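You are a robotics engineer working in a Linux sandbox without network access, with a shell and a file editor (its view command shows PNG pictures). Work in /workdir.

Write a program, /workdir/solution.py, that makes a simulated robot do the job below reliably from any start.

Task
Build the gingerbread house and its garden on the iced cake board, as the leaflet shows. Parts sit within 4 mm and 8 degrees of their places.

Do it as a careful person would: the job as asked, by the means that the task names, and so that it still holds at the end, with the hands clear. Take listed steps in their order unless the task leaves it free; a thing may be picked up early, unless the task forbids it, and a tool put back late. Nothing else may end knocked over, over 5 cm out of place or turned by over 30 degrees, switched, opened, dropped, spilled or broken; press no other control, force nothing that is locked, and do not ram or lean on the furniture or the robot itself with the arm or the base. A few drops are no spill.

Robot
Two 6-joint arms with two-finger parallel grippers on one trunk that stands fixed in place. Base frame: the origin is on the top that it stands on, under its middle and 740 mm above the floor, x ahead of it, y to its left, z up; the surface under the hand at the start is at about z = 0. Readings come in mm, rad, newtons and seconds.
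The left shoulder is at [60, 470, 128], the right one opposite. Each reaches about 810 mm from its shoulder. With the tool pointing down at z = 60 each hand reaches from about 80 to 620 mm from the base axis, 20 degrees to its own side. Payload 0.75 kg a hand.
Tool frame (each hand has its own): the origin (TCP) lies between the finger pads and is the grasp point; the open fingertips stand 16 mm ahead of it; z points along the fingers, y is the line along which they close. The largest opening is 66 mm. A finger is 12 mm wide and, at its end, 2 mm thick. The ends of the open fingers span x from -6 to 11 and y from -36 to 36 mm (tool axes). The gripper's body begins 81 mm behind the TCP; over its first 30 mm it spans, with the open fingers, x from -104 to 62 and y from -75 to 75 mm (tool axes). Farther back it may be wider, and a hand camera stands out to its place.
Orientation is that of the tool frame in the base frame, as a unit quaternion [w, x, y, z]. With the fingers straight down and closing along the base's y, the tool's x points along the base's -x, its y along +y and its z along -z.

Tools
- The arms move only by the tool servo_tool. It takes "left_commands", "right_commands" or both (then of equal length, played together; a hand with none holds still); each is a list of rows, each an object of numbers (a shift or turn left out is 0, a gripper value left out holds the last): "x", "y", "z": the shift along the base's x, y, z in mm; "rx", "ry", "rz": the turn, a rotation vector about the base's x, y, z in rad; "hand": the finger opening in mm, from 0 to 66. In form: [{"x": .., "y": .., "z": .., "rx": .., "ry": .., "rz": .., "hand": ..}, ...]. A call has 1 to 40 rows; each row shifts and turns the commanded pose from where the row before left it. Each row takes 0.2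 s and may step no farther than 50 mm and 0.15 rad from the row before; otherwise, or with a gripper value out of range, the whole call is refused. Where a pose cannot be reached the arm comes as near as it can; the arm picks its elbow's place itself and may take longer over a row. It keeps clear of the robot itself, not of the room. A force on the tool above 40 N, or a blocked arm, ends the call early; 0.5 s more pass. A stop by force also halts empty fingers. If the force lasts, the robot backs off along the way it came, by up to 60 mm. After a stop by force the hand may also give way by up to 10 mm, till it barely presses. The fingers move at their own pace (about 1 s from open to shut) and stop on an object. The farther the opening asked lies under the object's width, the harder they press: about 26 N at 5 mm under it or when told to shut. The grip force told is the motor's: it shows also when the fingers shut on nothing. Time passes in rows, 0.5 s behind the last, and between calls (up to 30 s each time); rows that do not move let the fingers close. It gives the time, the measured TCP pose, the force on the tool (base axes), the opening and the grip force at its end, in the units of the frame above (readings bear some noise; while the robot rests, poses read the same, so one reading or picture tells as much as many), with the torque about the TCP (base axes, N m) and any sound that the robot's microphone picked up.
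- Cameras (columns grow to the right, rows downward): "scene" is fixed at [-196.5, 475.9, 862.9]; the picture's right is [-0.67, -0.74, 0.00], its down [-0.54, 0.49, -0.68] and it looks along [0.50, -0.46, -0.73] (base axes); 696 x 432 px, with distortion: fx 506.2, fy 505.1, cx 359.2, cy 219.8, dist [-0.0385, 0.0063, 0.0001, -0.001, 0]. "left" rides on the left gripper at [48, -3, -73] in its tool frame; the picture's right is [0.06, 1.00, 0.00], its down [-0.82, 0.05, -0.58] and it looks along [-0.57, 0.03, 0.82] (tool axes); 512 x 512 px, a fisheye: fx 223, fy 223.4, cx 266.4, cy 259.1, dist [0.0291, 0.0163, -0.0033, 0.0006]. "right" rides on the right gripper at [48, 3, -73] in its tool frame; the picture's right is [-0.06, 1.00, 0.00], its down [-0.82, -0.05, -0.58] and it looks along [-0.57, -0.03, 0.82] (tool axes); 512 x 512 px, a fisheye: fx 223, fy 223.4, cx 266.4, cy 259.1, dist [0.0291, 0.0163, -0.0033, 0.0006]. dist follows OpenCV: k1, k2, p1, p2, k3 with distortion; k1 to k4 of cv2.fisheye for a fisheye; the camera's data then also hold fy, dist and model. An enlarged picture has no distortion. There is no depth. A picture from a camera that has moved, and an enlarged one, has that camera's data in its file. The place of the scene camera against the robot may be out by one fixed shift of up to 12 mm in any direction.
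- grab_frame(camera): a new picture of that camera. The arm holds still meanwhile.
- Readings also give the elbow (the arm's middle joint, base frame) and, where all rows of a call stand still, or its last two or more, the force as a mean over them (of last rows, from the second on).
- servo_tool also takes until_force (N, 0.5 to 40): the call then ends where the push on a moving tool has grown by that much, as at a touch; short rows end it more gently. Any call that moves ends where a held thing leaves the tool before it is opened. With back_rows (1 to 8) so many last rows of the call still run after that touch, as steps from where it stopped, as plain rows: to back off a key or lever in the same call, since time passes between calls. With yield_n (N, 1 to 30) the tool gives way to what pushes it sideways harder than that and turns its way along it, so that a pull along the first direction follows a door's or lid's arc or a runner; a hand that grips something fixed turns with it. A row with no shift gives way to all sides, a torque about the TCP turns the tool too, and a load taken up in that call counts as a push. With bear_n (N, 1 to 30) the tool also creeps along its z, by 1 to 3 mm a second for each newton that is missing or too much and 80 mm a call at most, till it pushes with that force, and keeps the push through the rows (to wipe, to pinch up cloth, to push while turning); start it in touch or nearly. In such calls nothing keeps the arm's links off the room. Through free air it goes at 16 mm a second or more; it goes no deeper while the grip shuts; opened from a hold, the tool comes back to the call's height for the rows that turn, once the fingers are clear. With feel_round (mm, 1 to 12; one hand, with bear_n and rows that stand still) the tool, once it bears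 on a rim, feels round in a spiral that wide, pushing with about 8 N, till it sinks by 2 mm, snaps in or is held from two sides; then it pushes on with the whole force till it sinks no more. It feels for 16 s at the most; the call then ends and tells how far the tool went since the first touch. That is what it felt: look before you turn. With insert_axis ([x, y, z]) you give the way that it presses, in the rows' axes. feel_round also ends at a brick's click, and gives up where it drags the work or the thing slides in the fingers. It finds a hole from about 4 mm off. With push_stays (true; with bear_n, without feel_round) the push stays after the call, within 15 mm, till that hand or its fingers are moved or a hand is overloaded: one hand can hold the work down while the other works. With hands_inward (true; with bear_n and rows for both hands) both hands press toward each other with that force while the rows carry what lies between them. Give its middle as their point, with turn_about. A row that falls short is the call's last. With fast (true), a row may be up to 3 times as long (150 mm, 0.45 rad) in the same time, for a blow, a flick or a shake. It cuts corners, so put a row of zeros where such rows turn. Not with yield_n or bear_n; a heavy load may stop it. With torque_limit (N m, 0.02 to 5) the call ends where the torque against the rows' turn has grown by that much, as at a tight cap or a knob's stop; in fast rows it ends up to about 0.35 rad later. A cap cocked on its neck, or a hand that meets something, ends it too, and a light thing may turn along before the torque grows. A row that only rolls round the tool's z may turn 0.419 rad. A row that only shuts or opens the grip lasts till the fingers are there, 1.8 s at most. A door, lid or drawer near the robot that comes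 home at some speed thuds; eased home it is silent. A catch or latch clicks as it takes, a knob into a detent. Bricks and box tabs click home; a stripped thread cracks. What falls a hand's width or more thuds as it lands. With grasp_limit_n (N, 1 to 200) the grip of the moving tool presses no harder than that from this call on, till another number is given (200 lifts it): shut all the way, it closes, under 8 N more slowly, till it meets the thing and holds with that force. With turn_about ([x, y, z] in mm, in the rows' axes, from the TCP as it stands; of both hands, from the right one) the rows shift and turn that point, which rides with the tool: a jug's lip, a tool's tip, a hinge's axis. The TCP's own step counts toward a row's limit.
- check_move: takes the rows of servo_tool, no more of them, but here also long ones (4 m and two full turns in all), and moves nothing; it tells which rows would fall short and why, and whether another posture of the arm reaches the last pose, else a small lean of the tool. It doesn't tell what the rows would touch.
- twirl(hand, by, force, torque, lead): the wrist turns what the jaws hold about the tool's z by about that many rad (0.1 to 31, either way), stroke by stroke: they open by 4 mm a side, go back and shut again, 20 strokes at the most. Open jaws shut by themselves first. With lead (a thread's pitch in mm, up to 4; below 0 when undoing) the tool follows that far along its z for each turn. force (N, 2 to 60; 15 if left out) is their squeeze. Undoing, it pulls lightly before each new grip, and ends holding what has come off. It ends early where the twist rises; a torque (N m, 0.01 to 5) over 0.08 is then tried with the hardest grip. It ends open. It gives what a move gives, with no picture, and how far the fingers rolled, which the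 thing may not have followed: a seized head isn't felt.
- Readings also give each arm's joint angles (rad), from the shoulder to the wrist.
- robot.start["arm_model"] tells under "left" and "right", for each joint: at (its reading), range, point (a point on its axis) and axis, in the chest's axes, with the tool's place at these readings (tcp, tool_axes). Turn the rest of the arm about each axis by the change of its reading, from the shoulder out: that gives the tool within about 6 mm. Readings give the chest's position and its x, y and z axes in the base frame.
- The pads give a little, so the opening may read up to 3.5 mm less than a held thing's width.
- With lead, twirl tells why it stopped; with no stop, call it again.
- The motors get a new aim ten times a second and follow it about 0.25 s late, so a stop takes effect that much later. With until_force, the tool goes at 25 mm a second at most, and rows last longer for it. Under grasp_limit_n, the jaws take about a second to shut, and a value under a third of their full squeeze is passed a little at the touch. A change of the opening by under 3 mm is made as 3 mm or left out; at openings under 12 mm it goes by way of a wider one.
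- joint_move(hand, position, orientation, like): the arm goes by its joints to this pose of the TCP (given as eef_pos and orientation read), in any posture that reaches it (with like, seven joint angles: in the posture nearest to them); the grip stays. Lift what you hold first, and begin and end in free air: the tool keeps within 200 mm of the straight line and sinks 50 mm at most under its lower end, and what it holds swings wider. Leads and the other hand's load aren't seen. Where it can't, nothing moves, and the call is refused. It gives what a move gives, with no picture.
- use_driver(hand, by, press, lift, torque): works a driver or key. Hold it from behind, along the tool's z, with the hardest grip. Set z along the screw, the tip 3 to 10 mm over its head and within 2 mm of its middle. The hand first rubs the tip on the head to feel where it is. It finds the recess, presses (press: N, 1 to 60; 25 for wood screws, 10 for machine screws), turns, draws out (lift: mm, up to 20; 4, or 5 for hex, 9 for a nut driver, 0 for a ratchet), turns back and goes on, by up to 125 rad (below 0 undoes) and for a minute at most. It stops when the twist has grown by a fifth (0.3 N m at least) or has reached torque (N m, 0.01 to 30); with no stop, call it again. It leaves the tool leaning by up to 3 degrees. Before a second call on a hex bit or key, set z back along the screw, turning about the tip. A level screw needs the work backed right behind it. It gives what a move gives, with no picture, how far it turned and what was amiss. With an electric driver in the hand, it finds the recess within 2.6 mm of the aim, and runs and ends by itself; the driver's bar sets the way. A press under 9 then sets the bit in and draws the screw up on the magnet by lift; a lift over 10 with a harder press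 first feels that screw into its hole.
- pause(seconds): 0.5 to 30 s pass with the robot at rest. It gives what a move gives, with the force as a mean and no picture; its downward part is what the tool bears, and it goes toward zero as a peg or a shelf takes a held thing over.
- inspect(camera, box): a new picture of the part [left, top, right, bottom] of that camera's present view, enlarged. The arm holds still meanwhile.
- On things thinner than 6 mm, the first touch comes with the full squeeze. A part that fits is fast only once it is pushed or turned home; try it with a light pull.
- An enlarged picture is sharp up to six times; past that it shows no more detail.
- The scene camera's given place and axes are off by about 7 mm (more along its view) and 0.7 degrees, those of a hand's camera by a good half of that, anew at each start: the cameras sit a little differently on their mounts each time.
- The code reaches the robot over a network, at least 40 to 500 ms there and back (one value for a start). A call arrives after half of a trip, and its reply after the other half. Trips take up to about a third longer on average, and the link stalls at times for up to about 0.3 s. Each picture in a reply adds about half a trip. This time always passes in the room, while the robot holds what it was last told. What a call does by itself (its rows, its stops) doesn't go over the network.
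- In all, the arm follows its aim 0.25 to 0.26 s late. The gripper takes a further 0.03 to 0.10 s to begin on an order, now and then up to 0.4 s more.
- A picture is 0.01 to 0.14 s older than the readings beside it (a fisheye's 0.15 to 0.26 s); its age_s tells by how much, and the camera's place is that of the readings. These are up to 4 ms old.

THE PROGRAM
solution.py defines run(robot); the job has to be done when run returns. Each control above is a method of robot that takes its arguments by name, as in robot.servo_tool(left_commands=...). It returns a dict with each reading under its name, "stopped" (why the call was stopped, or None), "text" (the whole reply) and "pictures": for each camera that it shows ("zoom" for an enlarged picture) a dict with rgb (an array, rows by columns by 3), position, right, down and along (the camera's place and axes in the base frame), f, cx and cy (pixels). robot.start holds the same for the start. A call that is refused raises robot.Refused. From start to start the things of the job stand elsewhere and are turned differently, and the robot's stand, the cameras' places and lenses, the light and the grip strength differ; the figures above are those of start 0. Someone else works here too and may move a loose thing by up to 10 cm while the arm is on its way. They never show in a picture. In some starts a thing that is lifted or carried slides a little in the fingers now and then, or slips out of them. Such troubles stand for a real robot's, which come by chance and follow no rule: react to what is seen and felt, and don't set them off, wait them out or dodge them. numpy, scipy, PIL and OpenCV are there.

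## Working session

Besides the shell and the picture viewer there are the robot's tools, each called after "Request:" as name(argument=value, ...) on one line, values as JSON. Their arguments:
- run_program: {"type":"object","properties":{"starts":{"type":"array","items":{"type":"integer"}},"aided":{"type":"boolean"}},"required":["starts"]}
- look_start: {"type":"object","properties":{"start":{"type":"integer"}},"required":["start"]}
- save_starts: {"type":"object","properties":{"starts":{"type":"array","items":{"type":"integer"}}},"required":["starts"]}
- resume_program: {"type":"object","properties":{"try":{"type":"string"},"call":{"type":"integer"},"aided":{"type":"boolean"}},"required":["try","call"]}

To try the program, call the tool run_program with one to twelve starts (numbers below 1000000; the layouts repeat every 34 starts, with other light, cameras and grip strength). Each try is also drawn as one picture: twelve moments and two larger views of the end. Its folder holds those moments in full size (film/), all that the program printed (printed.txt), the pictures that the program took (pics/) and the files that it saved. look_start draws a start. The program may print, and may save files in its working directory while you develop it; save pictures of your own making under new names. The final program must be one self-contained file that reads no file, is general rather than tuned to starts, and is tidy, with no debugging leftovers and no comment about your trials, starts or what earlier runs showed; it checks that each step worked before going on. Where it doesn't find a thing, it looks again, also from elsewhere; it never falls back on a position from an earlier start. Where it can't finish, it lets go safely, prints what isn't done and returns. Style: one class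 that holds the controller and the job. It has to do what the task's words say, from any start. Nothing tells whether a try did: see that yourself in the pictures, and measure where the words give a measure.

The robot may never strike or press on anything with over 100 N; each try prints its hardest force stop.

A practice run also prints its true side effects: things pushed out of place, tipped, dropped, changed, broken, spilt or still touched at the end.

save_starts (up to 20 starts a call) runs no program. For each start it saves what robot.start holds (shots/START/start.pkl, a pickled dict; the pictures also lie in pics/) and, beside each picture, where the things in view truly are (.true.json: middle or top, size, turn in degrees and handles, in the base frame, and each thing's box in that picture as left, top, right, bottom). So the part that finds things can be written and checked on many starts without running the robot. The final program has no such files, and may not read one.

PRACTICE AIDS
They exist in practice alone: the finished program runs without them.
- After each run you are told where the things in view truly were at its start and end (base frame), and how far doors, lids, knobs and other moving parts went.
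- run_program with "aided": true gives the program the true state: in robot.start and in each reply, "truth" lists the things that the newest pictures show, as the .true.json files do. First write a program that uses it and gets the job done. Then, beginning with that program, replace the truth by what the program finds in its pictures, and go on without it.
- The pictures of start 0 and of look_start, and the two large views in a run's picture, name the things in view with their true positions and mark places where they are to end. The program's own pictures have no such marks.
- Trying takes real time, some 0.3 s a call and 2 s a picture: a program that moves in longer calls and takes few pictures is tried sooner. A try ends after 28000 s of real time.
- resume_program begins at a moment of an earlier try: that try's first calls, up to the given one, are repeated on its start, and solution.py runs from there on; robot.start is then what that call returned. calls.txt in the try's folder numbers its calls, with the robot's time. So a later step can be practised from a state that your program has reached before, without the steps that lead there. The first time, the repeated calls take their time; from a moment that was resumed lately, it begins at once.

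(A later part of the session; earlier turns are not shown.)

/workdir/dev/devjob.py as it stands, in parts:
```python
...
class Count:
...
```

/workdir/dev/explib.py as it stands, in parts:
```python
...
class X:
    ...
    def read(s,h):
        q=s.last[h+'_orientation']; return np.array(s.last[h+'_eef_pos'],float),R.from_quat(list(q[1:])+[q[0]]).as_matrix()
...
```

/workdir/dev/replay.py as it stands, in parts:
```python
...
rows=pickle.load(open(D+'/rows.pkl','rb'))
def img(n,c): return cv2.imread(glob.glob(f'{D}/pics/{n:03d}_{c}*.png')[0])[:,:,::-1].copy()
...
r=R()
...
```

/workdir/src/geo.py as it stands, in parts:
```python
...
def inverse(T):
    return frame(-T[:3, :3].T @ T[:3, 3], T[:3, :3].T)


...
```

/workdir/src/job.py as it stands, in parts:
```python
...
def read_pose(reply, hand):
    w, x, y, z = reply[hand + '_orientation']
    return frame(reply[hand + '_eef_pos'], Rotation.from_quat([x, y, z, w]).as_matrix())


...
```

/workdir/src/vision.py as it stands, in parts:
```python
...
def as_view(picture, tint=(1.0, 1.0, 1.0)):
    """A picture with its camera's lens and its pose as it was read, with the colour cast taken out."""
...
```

```bash
cd /workdir && sed -n 1,330p src/job.py
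```

```text
from world import *
from plan import *
from find import *

# ---------------------------------------------------------------- the controller and the job

ROW_KEYS = ('x', 'y', 'z', 'rx', 'ry', 'rz')
DRIFT = spread(0.6, 0.2)
GRIP_FORCE, LIFT, ATTEMPTS = 16.0, 22.0, 6
SURVEYS = [[('left', 290, 290), ('right', 290, -290)], [('left', 300, 50), ('right', 260, -50)],
           [('left', 170, 170), ('right', 170, -170)], [('left', 330, 430), ('right', 330, -430)]]
SAG, FRICTION = np.radians([[0, 1.03, 0.45, 0, 0, 0], [0.19, 1.02, 0.52, 0.21, 0.26, 0.2]])
PECKS = [(0, 0), (0, 0), (0.7, 0.7), (-0.7, -0.7), (0.7, -0.7), (-0.7, 0.7), (0, 0)]
DOWNWARD = np.array([0, 0, -1.0])
UNSEEN = placed(solid((OTHER, [block((60, 500), (-500, 500), (0, 122))])), np.eye(4))


def read_pose(reply, hand):
    w, x, y, z = reply[hand + '_orientation']
    return frame(reply[hand + '_eef_pos'], Rotation.from_quat([x, y, z, w]).as_matrix())


def friction_lag(hand, q, sliding):
    """About how far the joints' readings trail their commands; sliding runs from -1, backwards, to 1, forwards."""
    load = np.radians([0, loads(hand, q)[1] - 7, 0, 0, 0, 0])
    return SAG + 0.14 * load - 0.75 * sliding * (FRICTION + 0.08 * load)


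def misfit(sort, T, goal):
    """How far a part at T lies from a goal, in mm and degrees, whichever way round it fits best."""
    return min(((np.linalg.norm(carry(T, sort.body.middle) - carry(goal @ twin, sort.body.middle)),
                 np.degrees(np.linalg.norm(gap(T, goal @ twin)[3:]))) for twin in sort.twins), key=lambda miss: miss[1])


def sits(part, goal):
    """Whether a part on the board is at its goal, with something to spare."""
    mm, degrees = misfit(part.sort, part.local, goal)
    return mm < 3.3 and degrees < 6.5


class Builder:
    """Builds the gingerbread house and its garden with both arms, guided by the two hand cameras."""

    def __init__(self, robot):
        self.robot = robot
        self.kinds = make_kinds()
        self.belief = Record(P=np.zeros((0, 0)), nodes=[], views=[])
        self.hands = {name: self.new_hand(name) for name in SIDE}
        self.board = add_node(self.belief, None, np.eye(4), spread(1, 1), name='board', body=board_body(), found=False)
        self.parts = [add_node(self.belief, None, np.eye(4), spread(1, 1), name=name, sort=self.kinds[name],
                               body=self.kinds[name].body, found=False, goal=None, rise=LIFT) for name, _, _ in LEAFLET]
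        self.holders, self.hazards = [], [ROOM, UNSEEN]

    def new_hand(self, name):
        belief, read = self.belief, read_pose(self.robot.start, name)
        mount = inverse(read) @ as_view(self.robot.start['pictures'][name]).read
        doubt = np.radians([2.5] * 6 + [0.1, 0.3, 0.6, 0.6])
        arm = add_node(belief, None, np.zeros(10), doubt, hand=name, q=backward(name, read))
        tool = add_node(belief, arm, np.eye(4), DRIFT)
        return Record(name=name, arm=arm, tool=tool, mount=mount, camera=add_node(belief, tool, mount, spread(3, 0.3)),
                      fingers=[add_node(belief, tool, pose(y=33 * s), body=b) for s, b in zip((1, -1), FINGERS)],
                      width=66.0, load=None, grasp=None, tint=None, command=None, aim=arm.q,
                      sliding=np.zeros(6), close_in=False)

    def other(self, hand):
        return self.hands[OTHER_HAND[hand.name]]

    # ------------------------------------------------------------ where things are

    def joints(self, name, T):
        """The joint readings at which a hand's tool is truly at the poses T."""
        hand = self.hands[name]
        q = backward(name, T @ inverse(hand.tool.local))
        return q - (error_shares(name, q) @ hand.arm.local if q.ndim == 1 else hand.arm.local[:6])

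    def tool_at(self, hand, q):
        """The tool's true pose at the joint readings q."""
        return forward(hand.name, q + error_shares(hand.name, q) @ hand.arm.local) @ hand.tool.local

    def bodies(self, hand, q=None):
        """The gripper, the forearm and the load of a hand, as they are or at other joint readings."""
        frames = links(hand.name, (hand.arm.q if q is None else q) + hand.arm.local[:6])
        T = hand.tool.T if q is None else frames[6]
        load = [placed(hand.load.body, T @ hand.load.local)] if hand.load else []
        return hand_at(T, hand.width) + [placed(FOREARM_BODY, frames[2])] + load

    def standing(self, but=None):
        """All that stands on the table."""
        held = [hand.load for hand in self.hands.values()]
        return self.holders + [thing for thing in [self.board] + self.parts
                               if thing.found and not any(thing is other for other in held + [but])]

    def set_down(self, thing, T, sigma):
        """Takes a thing to stand at T on the table, whatever was believed of it before."""
        thing.parent, thing.local, thing.found = None, T, True
        loosen(self.belief, thing, sigma, keep=0)
        settle(self.belief)

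    def obstacles(self, hand):
        return self.hazards + self.standing() + self.bodies(self.other(hand))

    def in_sight(self, hand):
        """All that a hand's camera may see."""
        other = self.other(hand)
        loads_held = [each.load for each in (hand, other) if each.load]
        return self.standing() + loads_held + hand.fingers + self.bodies(other)[:4]

    # ------------------------------------------------------------ moving

    def take_reading(self, hand, read, moved):
        """Follows a hand to its pose as read; what was known of the reading's own error fades with the way gone."""
        q = backward(hand.name, read)
        keep = np.exp(-np.linalg.norm(q - hand.arm.q) / 0.35 - (0.1 if moved else 0.005))
        hand.arm.q, hand.tool.local = q, nudged(np.eye(4), keep * gap(np.eye(4), hand.tool.local))
        loosen(self.belief, hand.tool, DRIFT * np.sqrt(1 - keep ** 2), keep=keep)

    def note(self, reply, moved):
        for hand in self.hands.values():
            self.take_reading(hand, read_pose(reply, hand.name), hand is moved)
            hand.width = reply[hand.name + '_width']
            for finger, side in zip(hand.fingers, (1, -1)):
                finger.local = pose(y=side * hand.width / 2)
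        settle(self.belief)

    def take_command(self, hand):
        """Sets the arm's commanded pose, which all rows build on, to a known one that leaves the arm where it is."""
        q = hand.arm.q - friction_lag(hand.name, hand.arm.q, 0)
        T = forward(hand.name, q)
        x, y, z, w = Rotation.from_matrix(T[:3, :3]).as_quat().tolist()
        reply = self.robot.joint_move(hand=hand.name, position=T[:3, 3].tolist(), orientation=[w, x, y, z],
                                      like=np.insert(q, 2, 0).tolist())
        self.note(reply, hand)
        hand.command, hand.aim, hand.sliding = T, hand.arm.q, np.zeros(6)

    def send(self, hand, rows, **options):
        reply = self.robot.servo_tool(**{hand.name + '_commands': rows}, **options)
        self.note(reply, hand)
        self.say('text', [line for line in reply['text'].split('\n') if line.split(':')[0] not in reply]) #DEV
        if reply['stopped']:
            for each in self.hands.values():
                self.take_command(each)
            raise RuntimeError('a move was stopped: %s' % reply['stopped'])

    def drive(self, hand, postures):
        """Leads the joints' readings through postures, one a row, with commands that make up for most of the friction."""
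        rows = []
        for q in postures:
            hand.sliding = np.clip(hand.sliding + (q - hand.aim) / (0.15 * FRICTION), -1, 1)
            command = forward(hand.name, q - friction_lag(hand.name, q, hand.sliding))
            step = gap(hand.command, command)
            count = int(max(np.linalg.norm(step[:3]) / 48, np.linalg.norm(step[3:]) / 0.145)) + 1
            rows += [dict(zip(ROW_KEYS, (step / count).tolist()))] * count
            hand.command, hand.aim = command, q
        rows.append({'x': 0.0})
        for k in range(0, len(rows), 40):
            self.send(hand, rows[k:k + 40])

    def leg(self, hand, start, end, pace):
        """Postures from start to end, up to pace mm apart, that slow down toward both."""
        length = np.abs((end - start) * JOINT_LEVERS * [1, 1, 1, 1.2, 1.1, 2.4]).max()
        count = int(1.5 * length / pace) + 2
        return [start + (end - start) * (3 - 2 * t) * t * t for t in np.linspace(0, 1, count + 1)[1:]]

    def way_to(self, hand, q, margin=14.0):
        return find_way(hand.name, hand.aim, q, lambda at: self.bodies(hand, at), self.obstacles(hand), margin)

    def follow(self, hand, way):
        self.say('way', hand.name, len(way), np.degrees(way[-1]).round()) #DEV
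        self.drive(hand, [at for a, b in zip([hand.aim] + way, way) for at in self.leg(hand, a, b, 36)])

    def travel(self, hand, q):
        """Goes to a posture by a way that keeps clear of everything."""
        way = self.way_to(hand, q) or self.way_to(hand, q, 5.0)
        if way is None:
            raise RuntimeError('no free way for the %s hand' % hand.name)
        self.follow(hand, way)

    def slide(self, hand, T, pace):
        """Moves the tool along a straight line."""
        start = self.tool_at(hand, hand.aim)
        step = gap(start, T)
        count = int(max(np.linalg.norm(step[:3]), 150 * np.linalg.norm(step[3:])) / pace) + 1
        self.drive(hand, [self.joints(hand.name, nudged(start, step * (k + 1) / count)) for k in range(count)])

    def steer(self, hand, T, point, way):
        """A short move along way that also makes up for how far a point on the tool lies aside of its place at T."""
        tilt = gap(hand.tool.T, T)[3:]
        tilt *= 0.7 * max(0.0, 1 - 0.005 / max(np.linalg.norm(tilt), 1e-9))
        miss = carry(T, point) - carry(hand.tool.T, point)
        start = self.tool_at(hand, hand.aim) @ pose(*point)
        step = np.r_[0.8 * miss + 0.2 * way * (miss @ way), tilt]
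        self.slide(hand, nudged(start, step) @ pose(*-point), 3)

    def approach(self, hand, T, point, way, tolerance):
        """Comes to T along way in ever shorter steps, till a point on the tool lies within tolerance sideways.

        Gives False where something is in the way."""
        due, lost = None, 0.0
        for _ in range(16):
            miss = carry(T, point) - carry(hand.tool.T, point)
            ahead = miss @ way
            aside = np.linalg.norm(miss - ahead * way)
            lost = 0.0 if due is None else max(0.0, lost + ahead - due)
            self.say('  app %.2f lost %.1f' % (ahead, lost), (miss - ahead * way).round(2), np.degrees(gap(hand.tool.T, T)[3:]).round(2), self.robot.last.get(hand.name + '_ft_force')) #DEV
            if -2 < ahead < 1.5 and aside < tolerance or lost > 6:
                break
            left = 0.45 * ahead - 0.5 if ahead > -0.7 else 7
            due = left + 0.4 * abs(ahead - left)
            self.steer(hand, pose(*-left * way) @ T, point, way)
        return lost <= 6

    def relax(self, hand):
        """Takes back whatever the arm presses with, so that it stays where it is by friction alone."""
        hand.aim, hand.sliding = hand.arm.q, np.zeros(6)
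        self.drive(hand, [hand.aim])

    def grip(self, hand, width):
        self.send(hand, [{'hand': float(width)}, {'x': 0.0}], grasp_limit_n=GRIP_FORCE)

    def rest(self, hand):
        if np.abs(hand.aim - REST[hand.name]).max() > 0.05:
            self.travel(hand, REST[hand.name])

    # ------------------------------------------------------------ looking

    def picture(self, hand, points=None):
        """A picture of a hand's camera, enlarged round some points if they fill only a part of it."""
        box = None
        if points is not None:
            local = carry(inverse(hand.camera.T), points)
            pixels = project(as_view(self.robot.start['pictures'][hand.name]), local)
            half = np.clip(np.ptp(pixels, axis=0).max() / 2 + 10, 44, 150)
            middle = np.clip((pixels.min(0) + pixels.max(0)) / 2, half, 512 - half)
            box = np.r_[middle - half, middle + half].round().astype(int).tolist() if half < 150 else None
        if box:
            shot = self.robot.inspect(camera=hand.name, box=box)['pictures']['zoom']
        else:
            shot = self.robot.grab_frame(camera=hand.name)['pictures'][hand.name]
        view = as_view(shot, white_of(shot['rgb']) if hand.tint is None else hand.tint)
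        view.camera, view.hand = hand.camera, hand
        self.take_reading(hand, view.read @ inverse(hand.mount), False)
        self.belief.views = [old for old in self.belief.views if old.hand is not hand] + [view]
        settle(self.belief)
        return view

    def measure(self, views, thing, least=0.4):
        """Finds a thing in the views, near where it is believed to be, and takes that in; gives how well it fits."""
        pairs = [(view, thing, self.in_sight(view.hand)) for view in views]
        step, quality = search(self.belief, pairs)
        before = thing.T #DEV
        lines = [] #DEV
        if quality >= least:
            shift(self.belief, step)
            lines = refine(self.belief, pairs, step)
        self.seen(views, thing, quality, lines, before) #DEV
        return quality

    def point_camera(self, hand, eye, target, slants=(20, 8), keep_off=(), roll=None):
        """Takes a hand's camera to eye, facing a target, if it gets there freely; its last joint may be asked to be near roll."""
        tools = sighting(eye, target, hand.mount, slants)
        postures = self.joints(hand.name, tools)
        effort = np.abs(postures - hand.aim).sum(1) / 10 if roll is None else np.abs(postures[:, 5] - roll)
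        for q in postures[np.argsort((12 - leeway(postures)).clip(0) / 4 + tools[:, 2, 2] + effort)[:3]]:
            if leeway(q) > 4 and clearance(self.bodies(hand, q), self.obstacles(hand) + list(keep_off), 25, 25) >= 25:
                way = self.way_to(hand, q)
                if way:
                    self.follow(hand, way)
                    return True
        return False

    def watch(self, hand, marks, other_eye=None, keep_off=()):
        """Takes a hand to a good place to look at marks from, if there is one."""
        screens = self.standing() + self.bodies(self.other(hand))[:4]
        return any(self.point_camera(hand, eye, marks.mean(0), keep_off=keep_off)
                   for eye in vantage_points(marks, screens, other_eye))

    def survey(self, hand, target):
        """Pictures of the table around a target, from above and from all sides that the hand gets to."""
        views = []
        for around, up in [(0, 90)] + [(angle, 58) for angle in range(0, 360, 60)]:
            if any(self.point_camera(hand, target + pose(yaw=around, pitch=-up - more)[:3, 0] * reach, target, (0, 10))
                   for more, reach in ((0, 340), (0, 290), (10, 320), (15, 270))):
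                views.append(fixed(self.picture(hand)))
        return views

    # ------------------------------------------------------------ getting ready

    def locate_board(self):
        """Looks for the board from above, from one place after another."""
        for name, x, y, z in (('left', 250, 130, 310), ('right', 250, -130, 310), ('left', 340, 40, 350), ('right', 200, -40, 350)):
            hand, board = self.hands[name], self.board
            self.rest(self.other(hand))
            if self.point_camera(hand, np.array([x, y, z]), np.array([300.0, 0, 0])):
                view = self.picture(hand)
                loosen(self.belief, board, spread(3, 3, 0, 0, 0, 1))
                if board.found and self.measure([view], board, 0.5) >= 0.5:
                    return
                self.set_down(board, find_board([fixed(view)], board.body), spread(15, 15, 0.5, 0.2, 0.2, 5))
                if self.measure([view], board, 0.5) >= 0.5:
                    return
                board.found = False
        raise RuntimeError('the board is not to be seen')

    def calibrate(self, hand):
        """Looks at the board and at the fingers from several postures, which shows the arm's and the camera's errors."""
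        self.rest(self.other(hand))
        good = 0
        for x, y, z, roll in [(250, 130, 290, 0), (230, 70, 265, 1), (340, 170, 255, -1), (230, 220, 285, 2),
                              (300, 80, 260, -2), (370, 240, 290, 1), (210, 130, 270, -1)]:
            eye = np.array([x, -SIDE[hand.name] * y, z])
            if not self.point_camera(hand, eye, carry(self.board.T, (0, 0, ICING)), (20,), roll=1.1 * roll):
                continue
            view = self.picture(hand)
            if self.measure([view], self.board, 0.5) < 0.5:
                continue
            good += 1
            if good == 1:
                hand.tint = white_in(view, self.board, self.in_sight(hand))
            if good in (2, 4):
                self.grip(hand, 20)
                view = self.picture(hand, carry(hand.tool.T, block((-12, 12), (-25, 25), (-15, 20))))
                for finger in hand.fingers:
                    self.measure([view], finger)
                self.grip(hand, 66)
        self.say('CAL', hand.name, good, hand.tint, np.degrees(hand.arm.local), gap(hand.mount, hand.camera.local) * [1, 1, 1, 57, 57, 57]) #DEV
        if good < 3:
            raise RuntimeError('the %s camera does not make out the board' % hand.name)

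    def take_stock(self):
        """Finds anew all the parts that are not in place, looking from more and more places while one is missing."""
```

```bash
cd /workdir && sed -n 330,600p src/job.py; cat dev/devjob.py dev/main1.py dev/replay.py dev/mk.sh
```

```text
        """Finds anew all the parts that are not in place, looking from more and more places while one is missing."""
        for hand in self.hands.values():
            self.rest(hand)
        loose = [part for part in self.parts if part.goal is None]
        for part in loose:
            part.found = False
        self.holders, self.hazards = [holder for holder in self.holders if holder.parent is None], [ROOM, UNSEEN]
        views = []
        for surveys in SURVEYS:
            for name, x, y in surveys:
                views += self.survey(self.hands[name], np.array([x, y, 30.0]))
                self.rest(self.hands[name])
            known = [thing for thing in [self.board] + self.parts if thing.found]
            guessed = find_parts(views, [part.sort for part in loose], known)
            self.dump_survey(views, guessed) #DEV
            if len(guessed) == len(loose):
                break
        for guess in guessed:
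            part = next(part for part in loose if part.sort is guess.sort and not part.found)
            self.set_down(part, guess.T, spread(2, 2, 2, 2, 2, 120 / part.body.half[0]))
            part.rise = LIFT
            self.say('FOUND', part.name, part.T[:3, 3].round(), 'yaw %.0f up %.2f score %.2f gain %d' % (heading(part.T), part.T[2, 2], guess.score, guess.gain)) #DEV
            if guess.holder:
                self.holders.append(add_node(self.belief, part, np.eye(4), body=guess.holder))
        self.hazards = [ROOM]

    # ------------------------------------------------------------ handling a part

    def around(self, part, T=None):
        return carry(part.T if T is None else T, part.body.corners)

    def reach_for(self, hand, part, grasp):
        """Closes a hand on a part, standing or in the other hand, with two looks at it on the way in."""
        self.grip(hand, opening(grasp.width))
        first = stand_off(part.T @ grasp.T, hand.width, [part])
        self.travel(hand, self.joints(hand.name, backed(part.T @ grasp.T, first)))
        hand.close_in = True
        if part.parent is None:
            loosen(self.belief, part, spread(2.5, 2.5, 1.5, 0.7, 0.7, 1.5))
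        for back in (first - 23, 0):
            if self.measure([self.picture(hand, self.around(part))], part) < 0.4:
                part.found = False
                raise RuntimeError('the %s is not where it was' % part.name)
            if not self.approach(hand, backed(part.T @ grasp.T, back), PINCH, hand.tool.T[:3, 2], 1.5 if back else 0.7):
                grasp.cost += 2
                raise RuntimeError('the fingers do not get round the %s' % part.name)
        slip = gap(part.T @ grasp.T, hand.tool.T) #DEV
        self.grip(hand, 0)
        self.say('grasped', hand.width, grasp.width, slip[:3].round(2), np.degrees(slip[3:]).round(2)) #DEV
        if not grasp.width - 4.5 < hand.width < grasp.width + 2.5:
            grasp.cost += 2
            part.found = False
            raise RuntimeError('the fingers did not shut on the %s' % part.name)
        for holder in self.holders:
            if holder.parent is part:
                holder.parent, holder.local = None, holder.T
        miss = gap(np.eye(4), inverse(part.T @ grasp.T) @ hand.tool.T) * [1, 0, 1, 0, 1, 0]
        part.parent, part.local, part.goal = hand.tool, inverse(grasp.T @ nudged(np.eye(4), miss)), None
        hand.load, hand.grasp = part, grasp
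        self.doubt_grip(hand, spread(0.7, 0.4, 0.7, 1.5, 1.5, 1), keep=0)

    def doubt_grip(self, hand, sigma, keep=1.0):
        loosen(self.belief, hand.load, sigma, keep=keep, pivot=carry(inverse(hand.load.local), PINCH))
        settle(self.belief)

    def check_grip(self, hands):
        """Finds out with the hands' cameras how the part lies in the first of them, even if it has slid."""
        part = hands[0].load
        self.doubt_grip(hands[0], spread(1.5, 0.3, 1.5, 1, 3, 0.5))
        views = [self.picture(hand, self.around(part)) for hand in hands]
        if self.measure(views, part, 0.55) < 0.55:
            self.doubt_grip(hands[0], spread(5, 0.3, 5, 2, 15, 2))
            if self.measure(views, part) < 0.4:
                raise RuntimeError('the %s is not in the hand as it was' % part.name)

    def let_go(self, hand):
        """Opens the fingers and draws the hand back."""
        self.relax(hand)
        hand.load = None
        self.grip(hand, opening(hand.width + 1))
        self.slide(hand, backed(hand.tool.T, stand_off(hand.tool.T, hand.width, [part for part in self.parts if part.found])), 6)
        hand.close_in = False

    def lift(self, hand, height):
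        self.slide(hand, raised(hand.tool.T, height), 3)
        hand.close_in = False

    def hand_over(self, giver, where, grasp):
        taker, part = self.other(giver), giver.load
        self.rest(taker)
        self.travel(giver, self.joints(giver.name, where @ inverse(part.local)))
        self.check_grip([giver])
        self.reach_for(taker, part, grasp)
        taker.close_in = False
        self.let_go(giver)

    def seat_of(self, part, goal):
        """A part's place on the board, moved along with the parts that it joins, as they truly stand."""
        points, moved = [], []
        for other in self.neighbours(part, goal):
            local = carry(inverse(goal) @ other.goal, other.body.dots)
            near = other.body.dots[distances(part.body, local, 4) < 4]
            points, moved = points + list(carry(other.goal, near)), moved + list(carry(other.local, near))
        if not points:
            return self.board.T @ goal
        (a, at), (b, to) = ((p - p.mean(0), p.mean(0)) for p in (np.array(points) * [1, 1, 0], np.array(moved) * [1, 1, 0]))
        yaw = np.degrees(np.arctan2(np.cross(a, b)[:, 2].sum(), (a * b).sum()))
        return self.board.T @ pose(*to, yaw) @ pose(*-at) @ goal

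    def neighbours(self, part, goal):
        return [other for other in self.parts if other is not part and other.goal is not None
                and clearance([placed(part.body, goal)], [placed(other.body, other.goal)], 3) < 2]

    def look_at_work(self, hands, part, goal):
        """Measures the board, the parts that a part joins and the part itself, with the given hands' cameras."""
        points = np.r_[self.around(part), self.around(part, self.board.T @ goal)]
        views = [self.picture(hand, points) for hand in hands]
        for view in views:
            self.measure([view], self.board)
        for other in self.neighbours(part, goal):
            self.measure(views, other)
        return self.measure(views, part)

    def fit(self, hand, goal, short, entry):
        """Lowers the part in the hand into its place, to short mm above it, and lets go."""
        part, helper = hand.load, self.other(hand)

        def tool_for(height, offset=(0, 0)):
            return pose(*offset, height) @ self.seat_of(part, goal) @ inverse(part.local)

        def height():
            return part.T[2, 3] - self.seat_of(part, goal)[2, 3]

        self.rest(helper)
        self.travel(hand, self.joints(hand.name, tool_for(entry + 18)))
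        stroke = [body for T in (tool_for(0), backed(tool_for(0), STAND_OFF)) for body in hand_at(T, 30)]
        foot = part.body.dots[np.argsort(carry(goal, part.body.dots)[:, 2])[:len(part.body.dots) // 2:12]]
        marks = carry(raised(self.board.T @ goal, entry + 3), foot)
        lookers = [hand] + [helper] * self.watch(helper, marks, hand.camera.T[:3, 3], stroke)
        self.check_grip(lookers)
        self.look_at_work(lookers, part, goal)
        level, part.rise, hand.close_in = entry + 2, entry + 8, True
        for attempt, offset in enumerate(PECKS):
            point = part.local[:3, 3]
            self.approach(hand, tool_for(level + 7), point, DOWNWARD, 1.5)
            self.doubt_grip(hand, spread(0.1, 0.15))
            self.look_at_work(lookers, part, goal)
            lost = 0.0 if self.approach(hand, tool_for(level, offset), point, DOWNWARD, 0.45) else np.inf
            for _ in range(40):
                before = height()
                if lost > 3 or before < (short + 1 if short else -1.5):
                    break
                self.steer(hand, tool_for(before - 3, offset), point, DOWNWARD)
                lost = max(0.0, lost + 2 - 1.5 * (before - height()))
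                miss = gap(self.seat_of(part, goal), part.T) #DEV
                self.say('  down lost %.1f' % lost, miss[:3].round(2), np.degrees(miss[3:]).round(2), self.robot.last.get(hand.name + '_ft_force')) #DEV
            self.doubt_grip(hand, spread(0.7, 0.3, 0.7, 1, 2, 0.5))
            for other in self.neighbours(part, goal):
                loosen(self.belief, other, spread(0.5, 0.5))
            self.relax(hand)
            self.look_at_work(lookers, part, goal)
            self.say('DOWN', attempt, 'height %.1f' % height()) #DEV
            if height() < short + 2.5:
                break
            level = min(height(), entry) + 2
            self.slide(hand, raised(hand.tool.T, 12), 3)
            self.doubt_grip(hand, spread(0.4, 0.2, 0.4, 0.7, 1, 0.4))
        else:
            raise RuntimeError('the %s does not go in' % part.name)
        reparent(self.belief, part, self.board)
        part.local = nudged(part.local, np.r_[0, 0, goal[2, 3] - part.local[2, 3], 0, 0, 0])
        loosen(self.belief, part, spread(0.7, 0.7, 1 + short / 2, 1.5, 1.5, 1.5))
        for other in self.neighbours(part, goal):
            loosen(self.belief, other, spread(0.5, 0.5))
        self.let_go(hand)
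        part.found = self.look_at_work(lookers, part, goal) >= 0.4
        self.say('PLACED', part.name, 'attempt', attempt, part.found, 'miss %.2f mm %.2f deg' % misfit(part.sort, part.local, goal)) #DEV
        if not part.found or not sits(part, goal):
            raise RuntimeError('the %s does not sit in its place' % part.name)
        part.goal = goal

    # ------------------------------------------------------------ the job

    def route_for(self, part, place, entry):
        """The legs by which a part gets to a place on the board; the last tells which way round and how deep."""
        shorts = (0, 4, 8) if part.name == 'pointed tree' else (0,)
        ends = [(place @ twin, short) for twin in part.sort.twins for short in shorts]
        goals = [(raised(self.board.T @ goal, short), entry + 5 - short, short / 4) for goal, short in ends]
        held = next(((hand.name, Record(T=inverse(part.local), width=hand.grasp.width, cost=0.0, fits=True))
                     for hand in self.hands.values() if hand.load is part), None)
        route = plan_route(part.sort, (part.T, part.rise, 0), goals, self.hazards + self.standing(part), self.joints, held)
        if route:
            route[-1].goal, route[-1].short = next(end for end, (T, _, _) in zip(ends, goals) if T is route[-1].end)
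        return route

    def put(self, name, place, entry):
        """Takes a part to a place on the board, by way of the other hand where that is needed."""
        free = [part for part in self.parts if part.name == name and part.goal is None]
        if not any(part.parent for part in free) and not all(part.found for part in free):
            self.take_stock()
        routes = [(self.route_for(part, place, entry), part) for part in [part for part in free if part.parent] or free if part.found]
        routes = [(route, part) for route, part in routes if route]
        if not routes:
            raise RuntimeError('no %s is found within reach' % name)
        route, part = min(routes, key=lambda each: each[0][0].cost)
        self.say('ROUTE', part.name, [(leg.hand, (leg.grasp.T @ np.r_[PINCH, 1])[:3].round(), leg.grasp.T[:3, 2].round(2)) for leg in route], route[0].cost) #DEV
        hand = self.hands[route[0].hand]
        if hand.load is None:
            self.rest(self.other(hand))
            self.reach_for(hand, part, route[0].grasp)
            self.lift(hand, part.rise)
        for leg, later in zip(route, route[1:]):
            self.hand_over(self.hands[leg.hand], leg.end, later.grasp)
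        self.fit(self.hands[route[-1].hand], route[-1].goal, route[-1].short, entry)

    def recover(self):
        """After a mishap: draws the hands out of the work, and finds out what they still hold."""
        for hand in self.hands.values():
            part = hand.load
            if part and (part.parent is not hand.tool or hand.width < hand.grasp.width - 4.5):
                hand.load = None
                if part.parent is hand.tool:
                    self.set_down(part, part.T, spread(5, 5))
                    part.found = False
            if hand.close_in and hand.load:
                self.relax(hand)
                self.lift(hand, part.rise)
            elif hand.close_in:
                self.let_go(hand)
            if hand.load:
                part.found = True
        for part in self.parts:
            if not part.found and part.parent is self.board:
                self.set_down(part, part.T, spread(5, 5))
                part.found = False

    def do_step(self, step):
        for attempt in range(ATTEMPTS):
            try:
                if attempt:
                    self.recover()
                self.put(*step)
                return True
            except (RuntimeError, self.robot.Refused) as trouble:
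                print('%s: %s' % (step[0], trouble))
                self.say('TROUBLE', step[0], trouble) #DEV
                self.trace() #DEV
        return False

    def build(self):
        for hand in self.hands.values():
            self.take_command(hand)
        self.locate_board()
        for hand in self.hands.values():
            self.calibrate(hand)
        self.take_stock()
        for step in LEAFLET:
            if not self.do_step(step):
                break
        for hand in self.hands.values():
            self.rest(hand)
import pickle,time,traceback,os
NAMES={'gingerbread wall':'wall','gingerbread roof':'roof','split-top tree biscuit':'split-top tree','pointed tree biscuit':'pointed tree','gingerbread fence':'fence','candy cane':'cane','chocolate door biscuit':'door'}
class Count:
    def __init__(s,robot): s.r=robot; s.start=robot.start; s.Refused=robot.Refused; s.n=0; s.pics=0; s.last=robot.start; s.truth=robot.start.get('truth'); s.rows=[]
    def __getattr__(s,n):
        def f(**k):
            r=getattr(s.r,n)(**k); s.n+=1; s.pics+=bool(r.get('pictures')); s.last=r
            if r.get('pictures'): s.truth=r.get('truth')
            s.rows.append((n,k,{a:(b if a!='pictures' else {c:{x:y for x,y in p.items() if x!='rgb'} for c,p in (b or {}).items()}) for a,b in r.items() if a!='text'}))
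            return r
        return f
LOG=open('log.txt','w'); T0=time.time()
import faulthandler,signal
def watchdog(seconds):
    faulthandler.dump_traceback_later(seconds+30,exit=True,file=LOG)
    def ring(*a): raise KeyboardInterrupt('watchdog')
    try: signal.signal(signal.SIGALRM,ring); signal.alarm(seconds)
    except ValueError: pass
np.set_printoptions(precision=2,suppress=True,linewidth=200,legacy='1.25')
def say(self,*a):
    if a[0]=='text':
        a=[l for l in a[1] if l.strip()]
        if not a: return
    print('[%d %ds]'%(self.robot.n,time.time()-T0),*a,file=LOG,flush=True)
def name_of(self,t): return getattr(t,'name','board' if t is self.board else 'finger')
def versus(self,thing):
    """belief minus truth of a part's middle, both taken against the board"""
    tr=self.robot.truth or []; b=[t for t in tr if 'board' in t['name']]
    if b: self.true_board=b[0]
    if not hasattr(thing,'sort') or not hasattr(self,'true_board'): return ''
    B=pose(*self.true_board['centre'][:2],0,self.true_board['yaw']); me=carry(inverse(self.board.T)@thing.T,thing.body.middle)
    c=[(carry(inverse(B),t['centre']),t) for t in tr if NAMES.get(t['name'],t['name'])==thing.name]
    if not c: return ''
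    p,t=min(c,key=lambda x:np.linalg.norm(x[0]-me))
    return 'err %s %.1f'%((me-p).round(1),(heading(inverse(self.board.T)@thing.T)-t['yaw']+self.true_board['yaw']+90)%180-90)
def seen(self,views,thing,quality,lines,before):
    g=gap(before,thing.T); 
    self.say('  see',''.join(v.hand.name[0] for v in views),name_of(self,thing),'q%.2f'%quality,['%d/%d %.2f'%(l.found.sum(),len(l.found),np.median(np.abs(l.offsets[l.found])) if l.found.any() else 9) for l in lines],'moved',g[:3].round(1),np.degrees(g[3:]).round(1),versus(self,thing))
    for v in views:
        if not hasattr(v,'n'): v.n=self.robot.n-(len(views)-1-[x is v for x in views].index(True)); v.im=np.ascontiguousarray(v.raw[:,:,::-1])
        ls=[l for l in lines if l.view is v] or [outline(v,thing,self.in_sight(v.hand))]
        for l in ls:
            if not len(l.points): continue
            for k,p in enumerate(in_picture(l)[0]):
                ok=hasattr(l,'found') and l.found[k]
                cv2.circle(v.im,tuple(np.round(p*16).astype(int)),14,(0,220,0) if ok else (255,0,255) if lines else (0,0,255),-1,cv2.LINE_AA,4)
        cv2.imwrite('v%04d%s.jpg'%(v.n,v.hand.name[0]),v.im)
Builder.say=say; Builder.seen=seen
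def trace(self): LOG.write(''.join(traceback.format_exc().splitlines(True)[-9:]))
def dump_survey(self,views,guessed):
    self.say('SURVEY',len(views),'views',len(guessed),'found')
    pickle.dump(dict(views=[dict(raw=v.raw,read=v.read,T=v.T,model=v.model,f=v.f,fy=v.fy,cx=v.cx,cy=v.cy,dist=v.dist,tint=v.hand.tint) for v in views],
        things=[(t.name,t.T,t.found) for t in [self.board]+self.parts],found=[([n for n,k in self.kinds.items() if k is g.sort][0],g.T) for g in guessed]),open('survey%d.pkl'%self.robot.n,'wb'))
Builder.trace=trace; Builder.dump_survey=dump_survey
_way=Builder.way_to
def way_to(self,hand,q,m=14.):
    w=_way(self,hand,q,m)
    if w is None:
        ob=self.obstacles(hand); self.say('NOWAY',m,hand.name,np.degrees(hand.aim).round(),np.degrees(q).round(),[(round(float(leeway(x))),round(clearance(self.bodies(hand,x),ob,40),1)) for x in (hand.aim,q)])
        pickle.dump(dict(hand=hand.name,a=hand.aim,b=q,things=[placed(t.body,t.T) for t in ob],off=hand.arm.local,width=hand.width,load=hand.load and placed(hand.load.body,hand.load.local)),open('noway%d.pkl'%self.robot.n,'wb'))
    return w
Builder.way_to=way_to
def run(robot):
    watchdog(LIMIT); robot=Count(robot); b=Builder(robot)
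    try: b.build()
    except BaseException as e:
        traceback.print_exc(file=LOG); print('FAILED',repr(e))
    print(sum(p.goal is not None for p in b.parts),'placed',robot.n,'calls',robot.pics,'pics',round(time.time()-T0),'s'); LOG.flush(); signal.alarm(0); pickle.dump(robot.rows,open('rows.pkl','wb'))
LIMIT=2400
"""replay.py run last : repeats a try from its records with its own solution.py; keeps the state before each measure in tmp/rp_<run>/"""
import sys,os,pickle,glob,json,importlib.util,copy,numpy as np,cv2
run=sys.argv[1]; first,last=int(sys.argv[2]),int(sys.argv[3]); D=f'/workdir/runs/{run}'; W=f'/workdir/tmp/rp_{run}'; os.makedirs(W,exist_ok=True); os.chdir(W)
spec=importlib.util.spec_from_file_location('S',D+'/solution.py'); S=importlib.util.module_from_spec(spec); spec.loader.exec_module(S)
rows=pickle.load(open(D+'/rows.pkl','rb'))
def img(n,c): return cv2.imread(glob.glob(f'{D}/pics/{n:03d}_{c}*.png')[0])[:,:,::-1].copy()
class Stop(BaseException): pass
class R:
    Refused=EOFError; n=0
    def __getattr__(s,name):
        def f(**k):
            if s.n>=min(last,len(rows)): raise Stop
            nm,kk,r=rows[s.n]; s.n+=1
            if nm!=name: print('DIVERGED',s.n,nm,name); raise Stop
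            r=dict(r,text=''); r['pictures']={c:dict(p,rgb=img(s.n,c)) for c,p in (r.get('pictures') or {}).items()}; return r
        return f
r=R()
if os.path.exists(D+'/start.pkl'): r.start=pickle.load(open(D+'/start.pkl','rb'))
else:
    r.start={'pictures':{c:dict(json.load(open(f'{D}/pics/000_{c}.json')),rgb=img(0,c)) for c in ('left','right')}}
    r.start.update({k:v for k,v in rows[0][2].items() if k!='pictures'})
    for h in ('left','right'):
        pic=next(x[2] for x in rows if x[2].get('pictures') and x[1]['camera']==h); p=list(pic['pictures'].values())[0]
        M=S.inverse(S.read_pose(pic,h))@S.as_view(dict(p,rgb=np.zeros((1,1,3)))).read; T=S.as_view(r.start['pictures'][h]).read@S.inverse(M)
        x,y,z,w=S.Rotation.from_matrix(T[:3,:3]).as_quat(); r.start[h+'_eef_pos']=T[:3,3]; r.start[h+'_orientation']=[w,x,y,z]
m=S.Builder.measure; count={}
def measure(self,views,thing,least=0.4):
    n=self.robot.n
    if n>=first:
        k=count[n]=count.get(n,-1)+1
        for v in self.belief.views: v.masks={}
        pickle.dump((dict(vars(self),robot=None,kinds=None),views,thing),open(f'm{n}_{k}.pkl','wb'))
    return m(self,views,thing,least)
S.Builder.measure=measure; S.watchdog=lambda s:None; S.Builder.dump_survey=lambda *a:None
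try: S.run(r)
except Stop: pass
#!/bin/bash
# mk.sh files... -> solution.py
cd /workdir; cat src/geo.py src/vision.py src/arm.py src/world.py src/kit.py src/plan.py $(ls src/find.py 2>/dev/null) src/job.py "$@" | grep -v -E '^from (geo|vision|arm|kit|find|plan|world|job) import' > solution.py
```

```bash
cd /workdir && python3 - <<'E'
import re
s=open('dev/replay.py').read()
old=s[s.index("        pic=next(x[2]"):s.index("        x,y,z,w=S.Rotation")]
new='''        Ms=[S.inverse(S.read_pose(rows[i-1][2],h))@S.as_view(dict(list(x[2]['pictures'].values())[0],rgb=np.zeros((1,1,3)))).read for i,x in enumerate(rows) if x[2].get('pictures') and x[1]['camera']==h and x[0]=='grab_frame' and h+'_orientation' in rows[i-1][2]]
        M=np.median(Ms,axis=0); u,_,v=np.linalg.svd(M[:3,:3]); M[:3,:3]=u@v; T=S.as_view(r.start['pictures'][h]).read@S.inverse(M)
'''
s=s.replace(old,new); open('dev/replay.py','w').write(s)
s=open('dev/main1.py').read()
s=s.replace("robot=Count(robot);","pickle.dump(dict(robot.start),open('start.pkl','wb')); robot=Count(robot);").replace('LIMIT=2400','LIMIT=3600')
open('dev/main1.py','w').write(s)
E
grep -n -E "ROUTE|PLACED|TROUBLE|DOWN" runs/014_start36/log.txt | cut -c1-220 | head -50; ls runs/014_start36 | grep -v jpg
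```

```text
76:[80 196s] ROUTE window gable [('left', array([ 0.,  0., 92.]), array([ 0.,  0., -1.]))] 0.004226118764748765
116:[116 264s] DOWN 0 height -0.0
120:[121 270s] PLACED window gable attempt 0 True miss 0.81 mm 0.32 deg
121:[121 271s] ROUTE doorway gable [('left', array([ 0.,  0., 92.]), array([ 0.,  0., -1.]))] 0.0021090265774033057
168:[164 340s] DOWN 0 height 0.2
172:[169 347s] PLACED doorway gable attempt 0 True miss 0.77 mm 0.18 deg
173:[169 350s] ROUTE wall [('left', array([ 0.,  0., 46.]), array([ 0.,  0., -1.]))] 1.3983309701161077
249:[235 460s] DOWN 0 height 0.4
255:[240 467s] PLACED wall attempt 0 True miss 1.88 mm 0.59 deg
256:[240 468s] ROUTE wall [('left', array([ 0.,  0., 46.]), array([ 0.,  0., -1.]))] 1.1202579397219277
333:[308 573s] DOWN 0 height 4.0
359:[327 607s] DOWN 1 height 0.5
365:[332 615s] PLACED wall attempt 1 True miss 1.67 mm 0.34 deg
366:[332 615s] ROUTE door [('right', array([ 5.,  0., 31.]), array([-0.26,  0.  , -0.97]))] 0.504895750358425
418:[381 691s] DOWN 0 height 3.1
439:[399 718s] DOWN 1 height 1.1
443:[404 724s] PLACED door attempt 1 True miss 0.93 mm 1.53 deg
444:[404 724s] ROUTE roof [('left', array([ 0.,  0., 14.]), array([-0.13, -0.22, -0.97]))] 1.3720700032435715
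498:[450 803s] DOWN 0 height 1.4
504:[455 813s] PLACED roof attempt 0 True miss 5.37 mm 6.03 deg
505:[455 813s] TROUBLE roof the roof does not sit in its place
515:[455 814s] ROUTE roof [('left', array([ 0.,  0., 14.]), array([-0.  , -0.26, -0.97]))] 1.4119205215968926
562:[493 879s] DOWN 0 height 2.9
593:[517 927s] DOWN 1 height -0.3
599:[522 937s] PLACED roof attempt 1 True miss 1.73 mm 0.06 deg
600:[522 941s] ROUTE roof [('left', array([ 0.,  0., 14.]), array([ 0.13,  0.22, -0.97])), ('right', array([-50.,   3.,   3.]), array([0.87, 0.5 , 0.  ])), ('left', array([-0.,  0., 16.]), array([ 0.35, -0.61, -0.71]))] 
679:[594 1076s] DOWN 0 height 3.2
706:[614 1113s] DOWN 1 height 0.6
712:[619 1125s] PLACED roof attempt 1 False miss 3.93 mm 5.53 deg
713:[619 1125s] TROUBLE roof the roof does not sit in its place
786:[739 1529s] TROUBLE roof a move was stopped: stopped in row 6 (right hand): the arm was blocked; the commanded pose is now the measured one
858:[858 1937s] TROUBLE roof a move was stopped: stopped in row 4 (right hand): the arm was blocked; the commanded pose is now the measured one
930:[977 2342s] TROUBLE roof a move was stopped: stopped in row 5 (right hand): the arm was blocked; the commanded pose is now the measured one
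calls.txt
film
film.png
log.txt
pics
printed.txt
rows.pkl
solution.py
survey650.pkl
survey678.pkl
survey706.pkl
survey769.pkl
survey797.pkl
survey80.pkl
survey825.pkl
survey888.pkl
survey916.pkl
survey944.pkl
```

```bash
cd /workdir && (time timeout 550 python3 dev/replay.py 014_start36 100 620) 2>&1 | tail -8; sed -n 444,505p runs/014_start36/log.txt | cut -c1-200
```

```text
FAILED IndexError('list index out of range')
0 placed 4 calls 0 pics 0 s

real	0m1.673s
user	0m1.470s
sys	0m0.158s
[404 724s] ROUTE roof [('left', array([ 0.,  0., 14.]), array([-0.13, -0.22, -0.97]))] 1.3720700032435715
[404 724s] way right 1 [ 17. -14.  98.  -0.  96.  17.]
[406 729s] way left 1 [ 61.  -4. 131.  10.  70.  27.]
[409 736s]   see l roof q0.87 ['241/255 0.09'] moved [0.5 3.3 2. ] [-2.  -2.1  0.9] err [-1.   2.7  0.5] 0.0
[409 736s]   app 22.99 lost 0.0 [-4.67  5.24  2.06] [-1.58 -1.91  0.74] None
[410 737s]   app 9.93 lost 0.0 [ 1.07  0.48 -0.22] [-0.94 -1.07  0.36] [6.9, -9.9, -0.6]
[411 738s]   app 4.00 lost 0.0 [ 0.3  -0.59 -0.17] [-0.42 -0.47 -0.4 ] [6.2, -9.4, -2.4]
[412 738s]   app 2.79 lost 0.4 [-0.58  0.83  0.28] [-0.05 -0.08 -0.23] [3.7, -3.5, 2.8]
[413 739s]   app 0.33 lost 0.0 [-0.18  0.6   0.14] [ 0.27  0.2  -0.14] [2.4, -1.5, 6.3]
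[414 740s]   see l roof q0.89 ['222/231 0.10'] moved [-0.   0.1  0. ] [ 0.  -0.1 -0. ] err [-0.9  2.8  0.5] 0.0
[414 740s]   app 17.67 lost 0.0 [-0.89  0.83  0.3 ] [ 0.32  0.2  -0.15] None
[415 741s]   app 6.41 lost 0.0 [ 0.53 -0.72 -0.2 ] [-0.18 -0.12  0.27] [2.3, -1.5, 6.2]
[416 742s]   app 3.02 lost 0.0 [-0.32  0.46  0.13] [-0.29 -0.08  0.28] [2.1, -0.7, 5.4]
[417 742s]   app 0.55 lost 0.0 [ 1.44 -0.31 -0.38] [-0.12 -0.35  0.35] [1.6, -3.6, 5.0]
[418 743s]   app -0.00 lost 0.0 [-0.85 -0.08  0.19] [ 0.25 -0.07 -0.04] [-0.7, -3.1, 5.3]
[419 744s]   app -1.07 lost 0.0 [-1.01 -0.68  0.16] [ 0.27  0.04 -0.04] [4.1, -3.8, 6.6]
[420 745s]   app 6.37 lost 0.0 [-0.25 -0.87 -0.04] [-0.09  0.   -0.1 ] [0.7, 1.0, -9.6]
[421 746s]   app 3.28 lost 0.0 [ 1.27  1.48 -0.14] [ 0.15  0.07 -0.27] [2.0, -0.8, 6.4]
[422 746s]   app 0.98 lost 0.0 [ 0.52 -0.31 -0.16] [ 0.14  0.08 -0.27] [0.3, -2.2, 6.0]
[423 748s] grasped 15.3 17.4 [-0.3   0.26  1.11] [-0.14 -0.08  0.27]
[424 751s] way left 2 [ 64.   0. 113.  15.  38. -70.]
[426 761s] way right 1 [  43.   43.   59.   56.   88. -137.]
[429 770s]   see lr roof q0.74 ['118/165 0.90', '208/229 0.13'] moved [-0.3 -0.5 -1.8] [0.9 0.8 0.4] err [-2.6 -0.6 -0.9] 1.2
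[431 772s]   see l board q0.99 ['172/178 0.29'] moved [ 0.1 -0.   0. ] [ 0. -0.  0.] 
[431 772s]   see r board q0.85 ['105/126 0.19'] moved [0.1 0.1 0. ] [ 0. -0.  0.] 
[431 772s]   see lr window gable q0.85 ['15/21 0.99', '12/14 1.80'] moved [-0.1  0.   0. ] [0.  0.  0.1] err [-0.8 -0.2  0.3] -0.3
[431 773s]   see lr doorway gable q0.76 ['14/26 0.38', '141/154 0.16'] moved [-0.1 -0.2 -0. ] [-0. -0. -0.] err [-0.6 -0.6  0.3] 0.2
[431 773s]   see lr roof q0.77 ['111/162 0.77', '165/175 0.14'] moved [-0.  0.  0.] [0.1 0.  0.1] err [-1.9  0.1 -0.7] 1.3
[431 773s]   app 6.03 lost 0.0 [-1.98 -1.93  0.  ] [-1.13 -1.37 -0.48] None
[432 775s]   app 3.27 lost 0.0 [ 0.08 -0.38  0.  ] [-0.66 -0.3   0.13] [2.2, -2.8, 5.0]
[433 776s]   app 0.45 lost 0.0 [-0.25  0.43  0.  ] [-0.18 -0.01 -0.34] [2.8, -1.9, 5.8]
[435 777s]   see l board q0.98 ['171/182 0.24'] moved [ 0. -0.  0.] [ 0. -0.  0.] 
[435 777s]   see r board q0.84 ['111/134 0.13'] moved [0. 0. 0.] [ 0. -0. -0.] 
[435 778s]   see lr window gable q0.89 ['20/26 0.82', '13/14 0.82'] moved [-0.1 -0.  -0. ] [0.  0.  0.1] err [-0.8 -0.2  0.3] -0.3
[435 778s]   see lr doorway gable q0.78 ['15/26 0.44', '151/167 0.11'] moved [ 0.  0. -0.] [-0. -0. -0.] err [-0.6 -0.6  0.2] 0.2
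[435 778s]   see lr roof q0.77 ['121/168 0.74', '136/159 0.08'] moved [0.1 0.1 0.1] [-0.1  0.1  0.2] err [-1.7  0.2 -0. ] 1.3
[435 778s]   app 7.84 lost 0.0 [-2.09  1.04  0.  ] [ 0.09 -0.17 -0.49] None
[436 780s]   app 4.25 lost 0.0 [ 1.3  -0.25  0.  ] [-0.24  0.03 -0.22] [1.5, -0.6, 4.7]
[437 781s]   app 1.88 lost 0.0 [1.2  0.23 0.  ] [-0.05 -0.11 -0.36] [-0.4, -0.7, 5.9]
[438 782s]   app 0.88 lost 0.0 [ 0.01 -0.04  0.  ] [-0.03 -0.09 -0.43] [0.5, -2.4, 5.7]
[439 783s]   down lost 0.0 [-0.42  1.34 13.74] [0.07 0.   0.32] [0.5, -2.5, 4.8]
[440 785s]   down lost 0.0 [ 0.68  1.05 10.81] [ 0.16 -0.17  0.23] [-1.0, 0.7, 5.0]
[441 787s]   down lost 0.0 [ 0.69 -0.77  8.21] [ 0.12 -0.13  0.12] [0.5, 3.4, 6.5]
[442 789s]   down lost 0.1 [ 1.26 -1.9   6.95] [-0.32 -0.3   0.38] [2.3, 2.1, 11.7]
[443 791s]   down lost 0.0 [ 0.17 -1.31  4.84] [-0.4  -0.13  0.34] [2.1, -1.6, 9.2]
[444 793s]   down lost 0.3 [-0.09 -0.51  3.73] [-0.39 -0.15  0.36] [1.1, -1.3, 9.9]
[445 795s]   down lost 0.9 [ 0.82 -0.35  2.78] [-0.58 -0.3   0.3 ] [3.8, -5.4, 11.8]
[446 797s]   down lost 2.3 [ 0.51 -0.49  2.4 ] [-0.72 -0.42 -0.14] [1.7, 1.5, 16.1]
[447 798s]   down lost 3.1 [ 0.54 -0.47  1.56] [-0.56 -0.4   0.08] [1.9, 3.8, 14.8]
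[450 802s]   see l board q0.99 ['204/214 0.26'] moved [ 0. -0.  0.] [ 0. -0.  0.] 
[450 802s]   see r board q0.77 ['83/109 0.10'] moved [-0. -0. -0.] [ 0. -0. -0.] 
[450 803s]   see lr window gable q0.89 ['16/18 0.31', '0/0 9.00'] moved [-0.  -0.1  0.1] [ 0.3  0.2 -0. ] err [ 0.8 -0.3  2.3] -0.3
[450 803s]   see lr doorway gable q0.69 ['11/25 0.75', '97/144 0.13'] moved [ 0.1 -0.2 -1. ] [-0.1  0.1 -0.1] err [-0.7 -0.8  1.2] 0.1
[450 803s]   see lr roof q0.73 ['83/174 1.60', '96/125 0.27'] moved [ 0.5  2.  -0.7] [ 8.2 -0.9  2. ] err [-1.6 -0.2 -1.5] 0.6
[450 803s] DOWN 0 height 1.4
[455 812s]   see l board q0.99 ['232/244 0.27'] moved [0. 0. 0.] [ 0. -0. -0.] 
[455 813s]   see r board q0.88 ['114/138 0.12'] moved [0. 0. 0.] [-0. -0.  0.] 
[455 813s]   see lr window gable q0.77 ['19/25 0.48', '0/1 9.00'] moved [-0.5  0.2  0.5] [ 0.1 -0.4  0.5] err [-1.1 -0.5  0.9] 0.2
[455 813s]   see lr doorway gable q0.77 ['21/31 0.45', '123/146 0.12'] moved [-0.1  0.1  1. ] [ 0.1 -0.1 -0.4] err [-0.8 -0.6  0.3] 0.6
[455 813s]   see lr roof q0.83 ['220/240 0.20', '155/167 0.31'] moved [-2.4  3.8  3.3] [-1.6  2.  -3. ] err [-0.6 -0.3 -0.7] 0.6
[455 813s] PLACED roof attempt 0 True miss 5.37 mm 6.03 deg
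[455 813s] TROUBLE roof the roof does not sit in its place
```

```bash
cd /workdir && tail -12 tmp/rp_014_start36/log.txt; ls runs/014_start36/pics | head -12; head -8 runs/014_start36/calls.txt | cut -c1-200
```

```text
  File "/workdir/runs/014_start36/solution.py", line 1428, in picture
    shot = self.robot.grab_frame(camera=hand.name)['pictures'][hand.name]
           ~~~~~~~~~~~~~~~~~~~~~^^^^^^^^^^^^^^^^^^
  File "/workdir/runs/014_start36/solution.py", line 1787, in f
    r=getattr(s.r,n)(**k); s.n+=1; s.pics+=bool(r.get('pictures')); s.last=r
  File "/workdir/dev/replay.py", line 15, in f
    r=dict(r,text=''); r['pictures']={c:dict(p,rgb=img(s.n,c)) for c,p in (r.get('pictures') or {}).items()}; return r
                                                   ~~~^^^^^^^
  File "/workdir/dev/replay.py", line 6, in img
    def img(n,c): return cv2.imread(glob.glob(f'{D}/pics/{n:03d}_{c}*.png')[0])[:,:,::-1].copy()
                                    ~~~~~~~~~~~~~~~~~~~~~~~~~~~~~~~~~~~~~~~^^^
IndexError: list index out of range
000_left.json
000_left.png
000_right.json
000_right.png
000_scene.json
000_scene.png
006_left.json
006_left.png
009_left.json
009_left.png
011_left.json
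011_left.png
1 1.1 s joint_move
2 2.0 s joint_move
3 6.3 s servo_tool
4 10.7 s servo_tool
5 10.9 s grab_frame
6 14.2 s servo_tool
7 14.3 s grab_frame
8 18.2 s servo_tool
```

```bash
cd /workdir && ls runs/014_start36/pics/*.png | wc -l; grep -c -E "grab_frame|inspect" runs/014_start36/calls.txt; grep -n -E "grab_frame|inspect" runs/014_start36/calls.txt | head -8;  ls runs/014_start36/pics/ | grep png | sed -n '4,12p;$p'
```

```text
314
311
5:5 10.9 s grab_frame
7:7 14.3 s grab_frame
9:9 18.4 s grab_frame
11:11 21.7 s inspect
14:14 30.9 s grab_frame
16:16 36.1 s grab_frame
18:18 39.3 s inspect
21:21 49.4 s grab_frame
006_left.png
009_left.png
011_left.png
014_zoom.png
018_left.png
021_left.png
023_zoom.png
028_left.png
032_left.png
999_right.png
```

```bash
cd /workdir && python3 - <<'E'
s=open('dev/replay.py').read()
s=s.replace("def img(n,c): return cv2.imread(glob.glob(f'{D}/pics/{n:03d}_{c}*.png')[0])[:,:,::-1].copy()",
"FILES=sorted([f for f in glob.glob(D+'/pics/*.png') if int(os.path.basename(f).split('_')[0])],key=lambda f:int(os.path.basename(f).split('_')[0])); ORDER=dict(zip([i+1 for i,x in enumerate(rows) if x[2].get('pictures')],FILES))\ndef img(n,c): return cv2.imread(ORDER[n] if n else f'{D}/pics/000_{c}.png')[:,:,::-1].copy()")
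open('dev/replay.py','w').write(s)
E
(time timeout 550 python3 dev/replay.py 014_start36 100 620) 2>&1 | tail -8; grep -E "PLACED" tmp/rp_014_start36/log.txt
```

```text
DIVERGED 87 inspect servo_tool
FAILED Stop()
0 placed 86 calls 32 pics 35 s

real	0m36.172s
user	0m40.875s
sys	0m0.790s
```

Request:
save_starts(starts=[36,37,38,39])

```text
shots/36: start.pkl, pics/000_scene.true.json, pics/000_right.true.json, pics/000_left.true.json
shots/37: start.pkl, pics/000_scene.true.json, pics/000_right.true.json, pics/000_left.true.json
shots/38: start.pkl, pics/000_scene.true.json, pics/000_right.true.json, pics/000_left.true.json
shots/39: start.pkl, pics/000_scene.true.json, pics/000_right.true.json, pics/000_left.true.json
```

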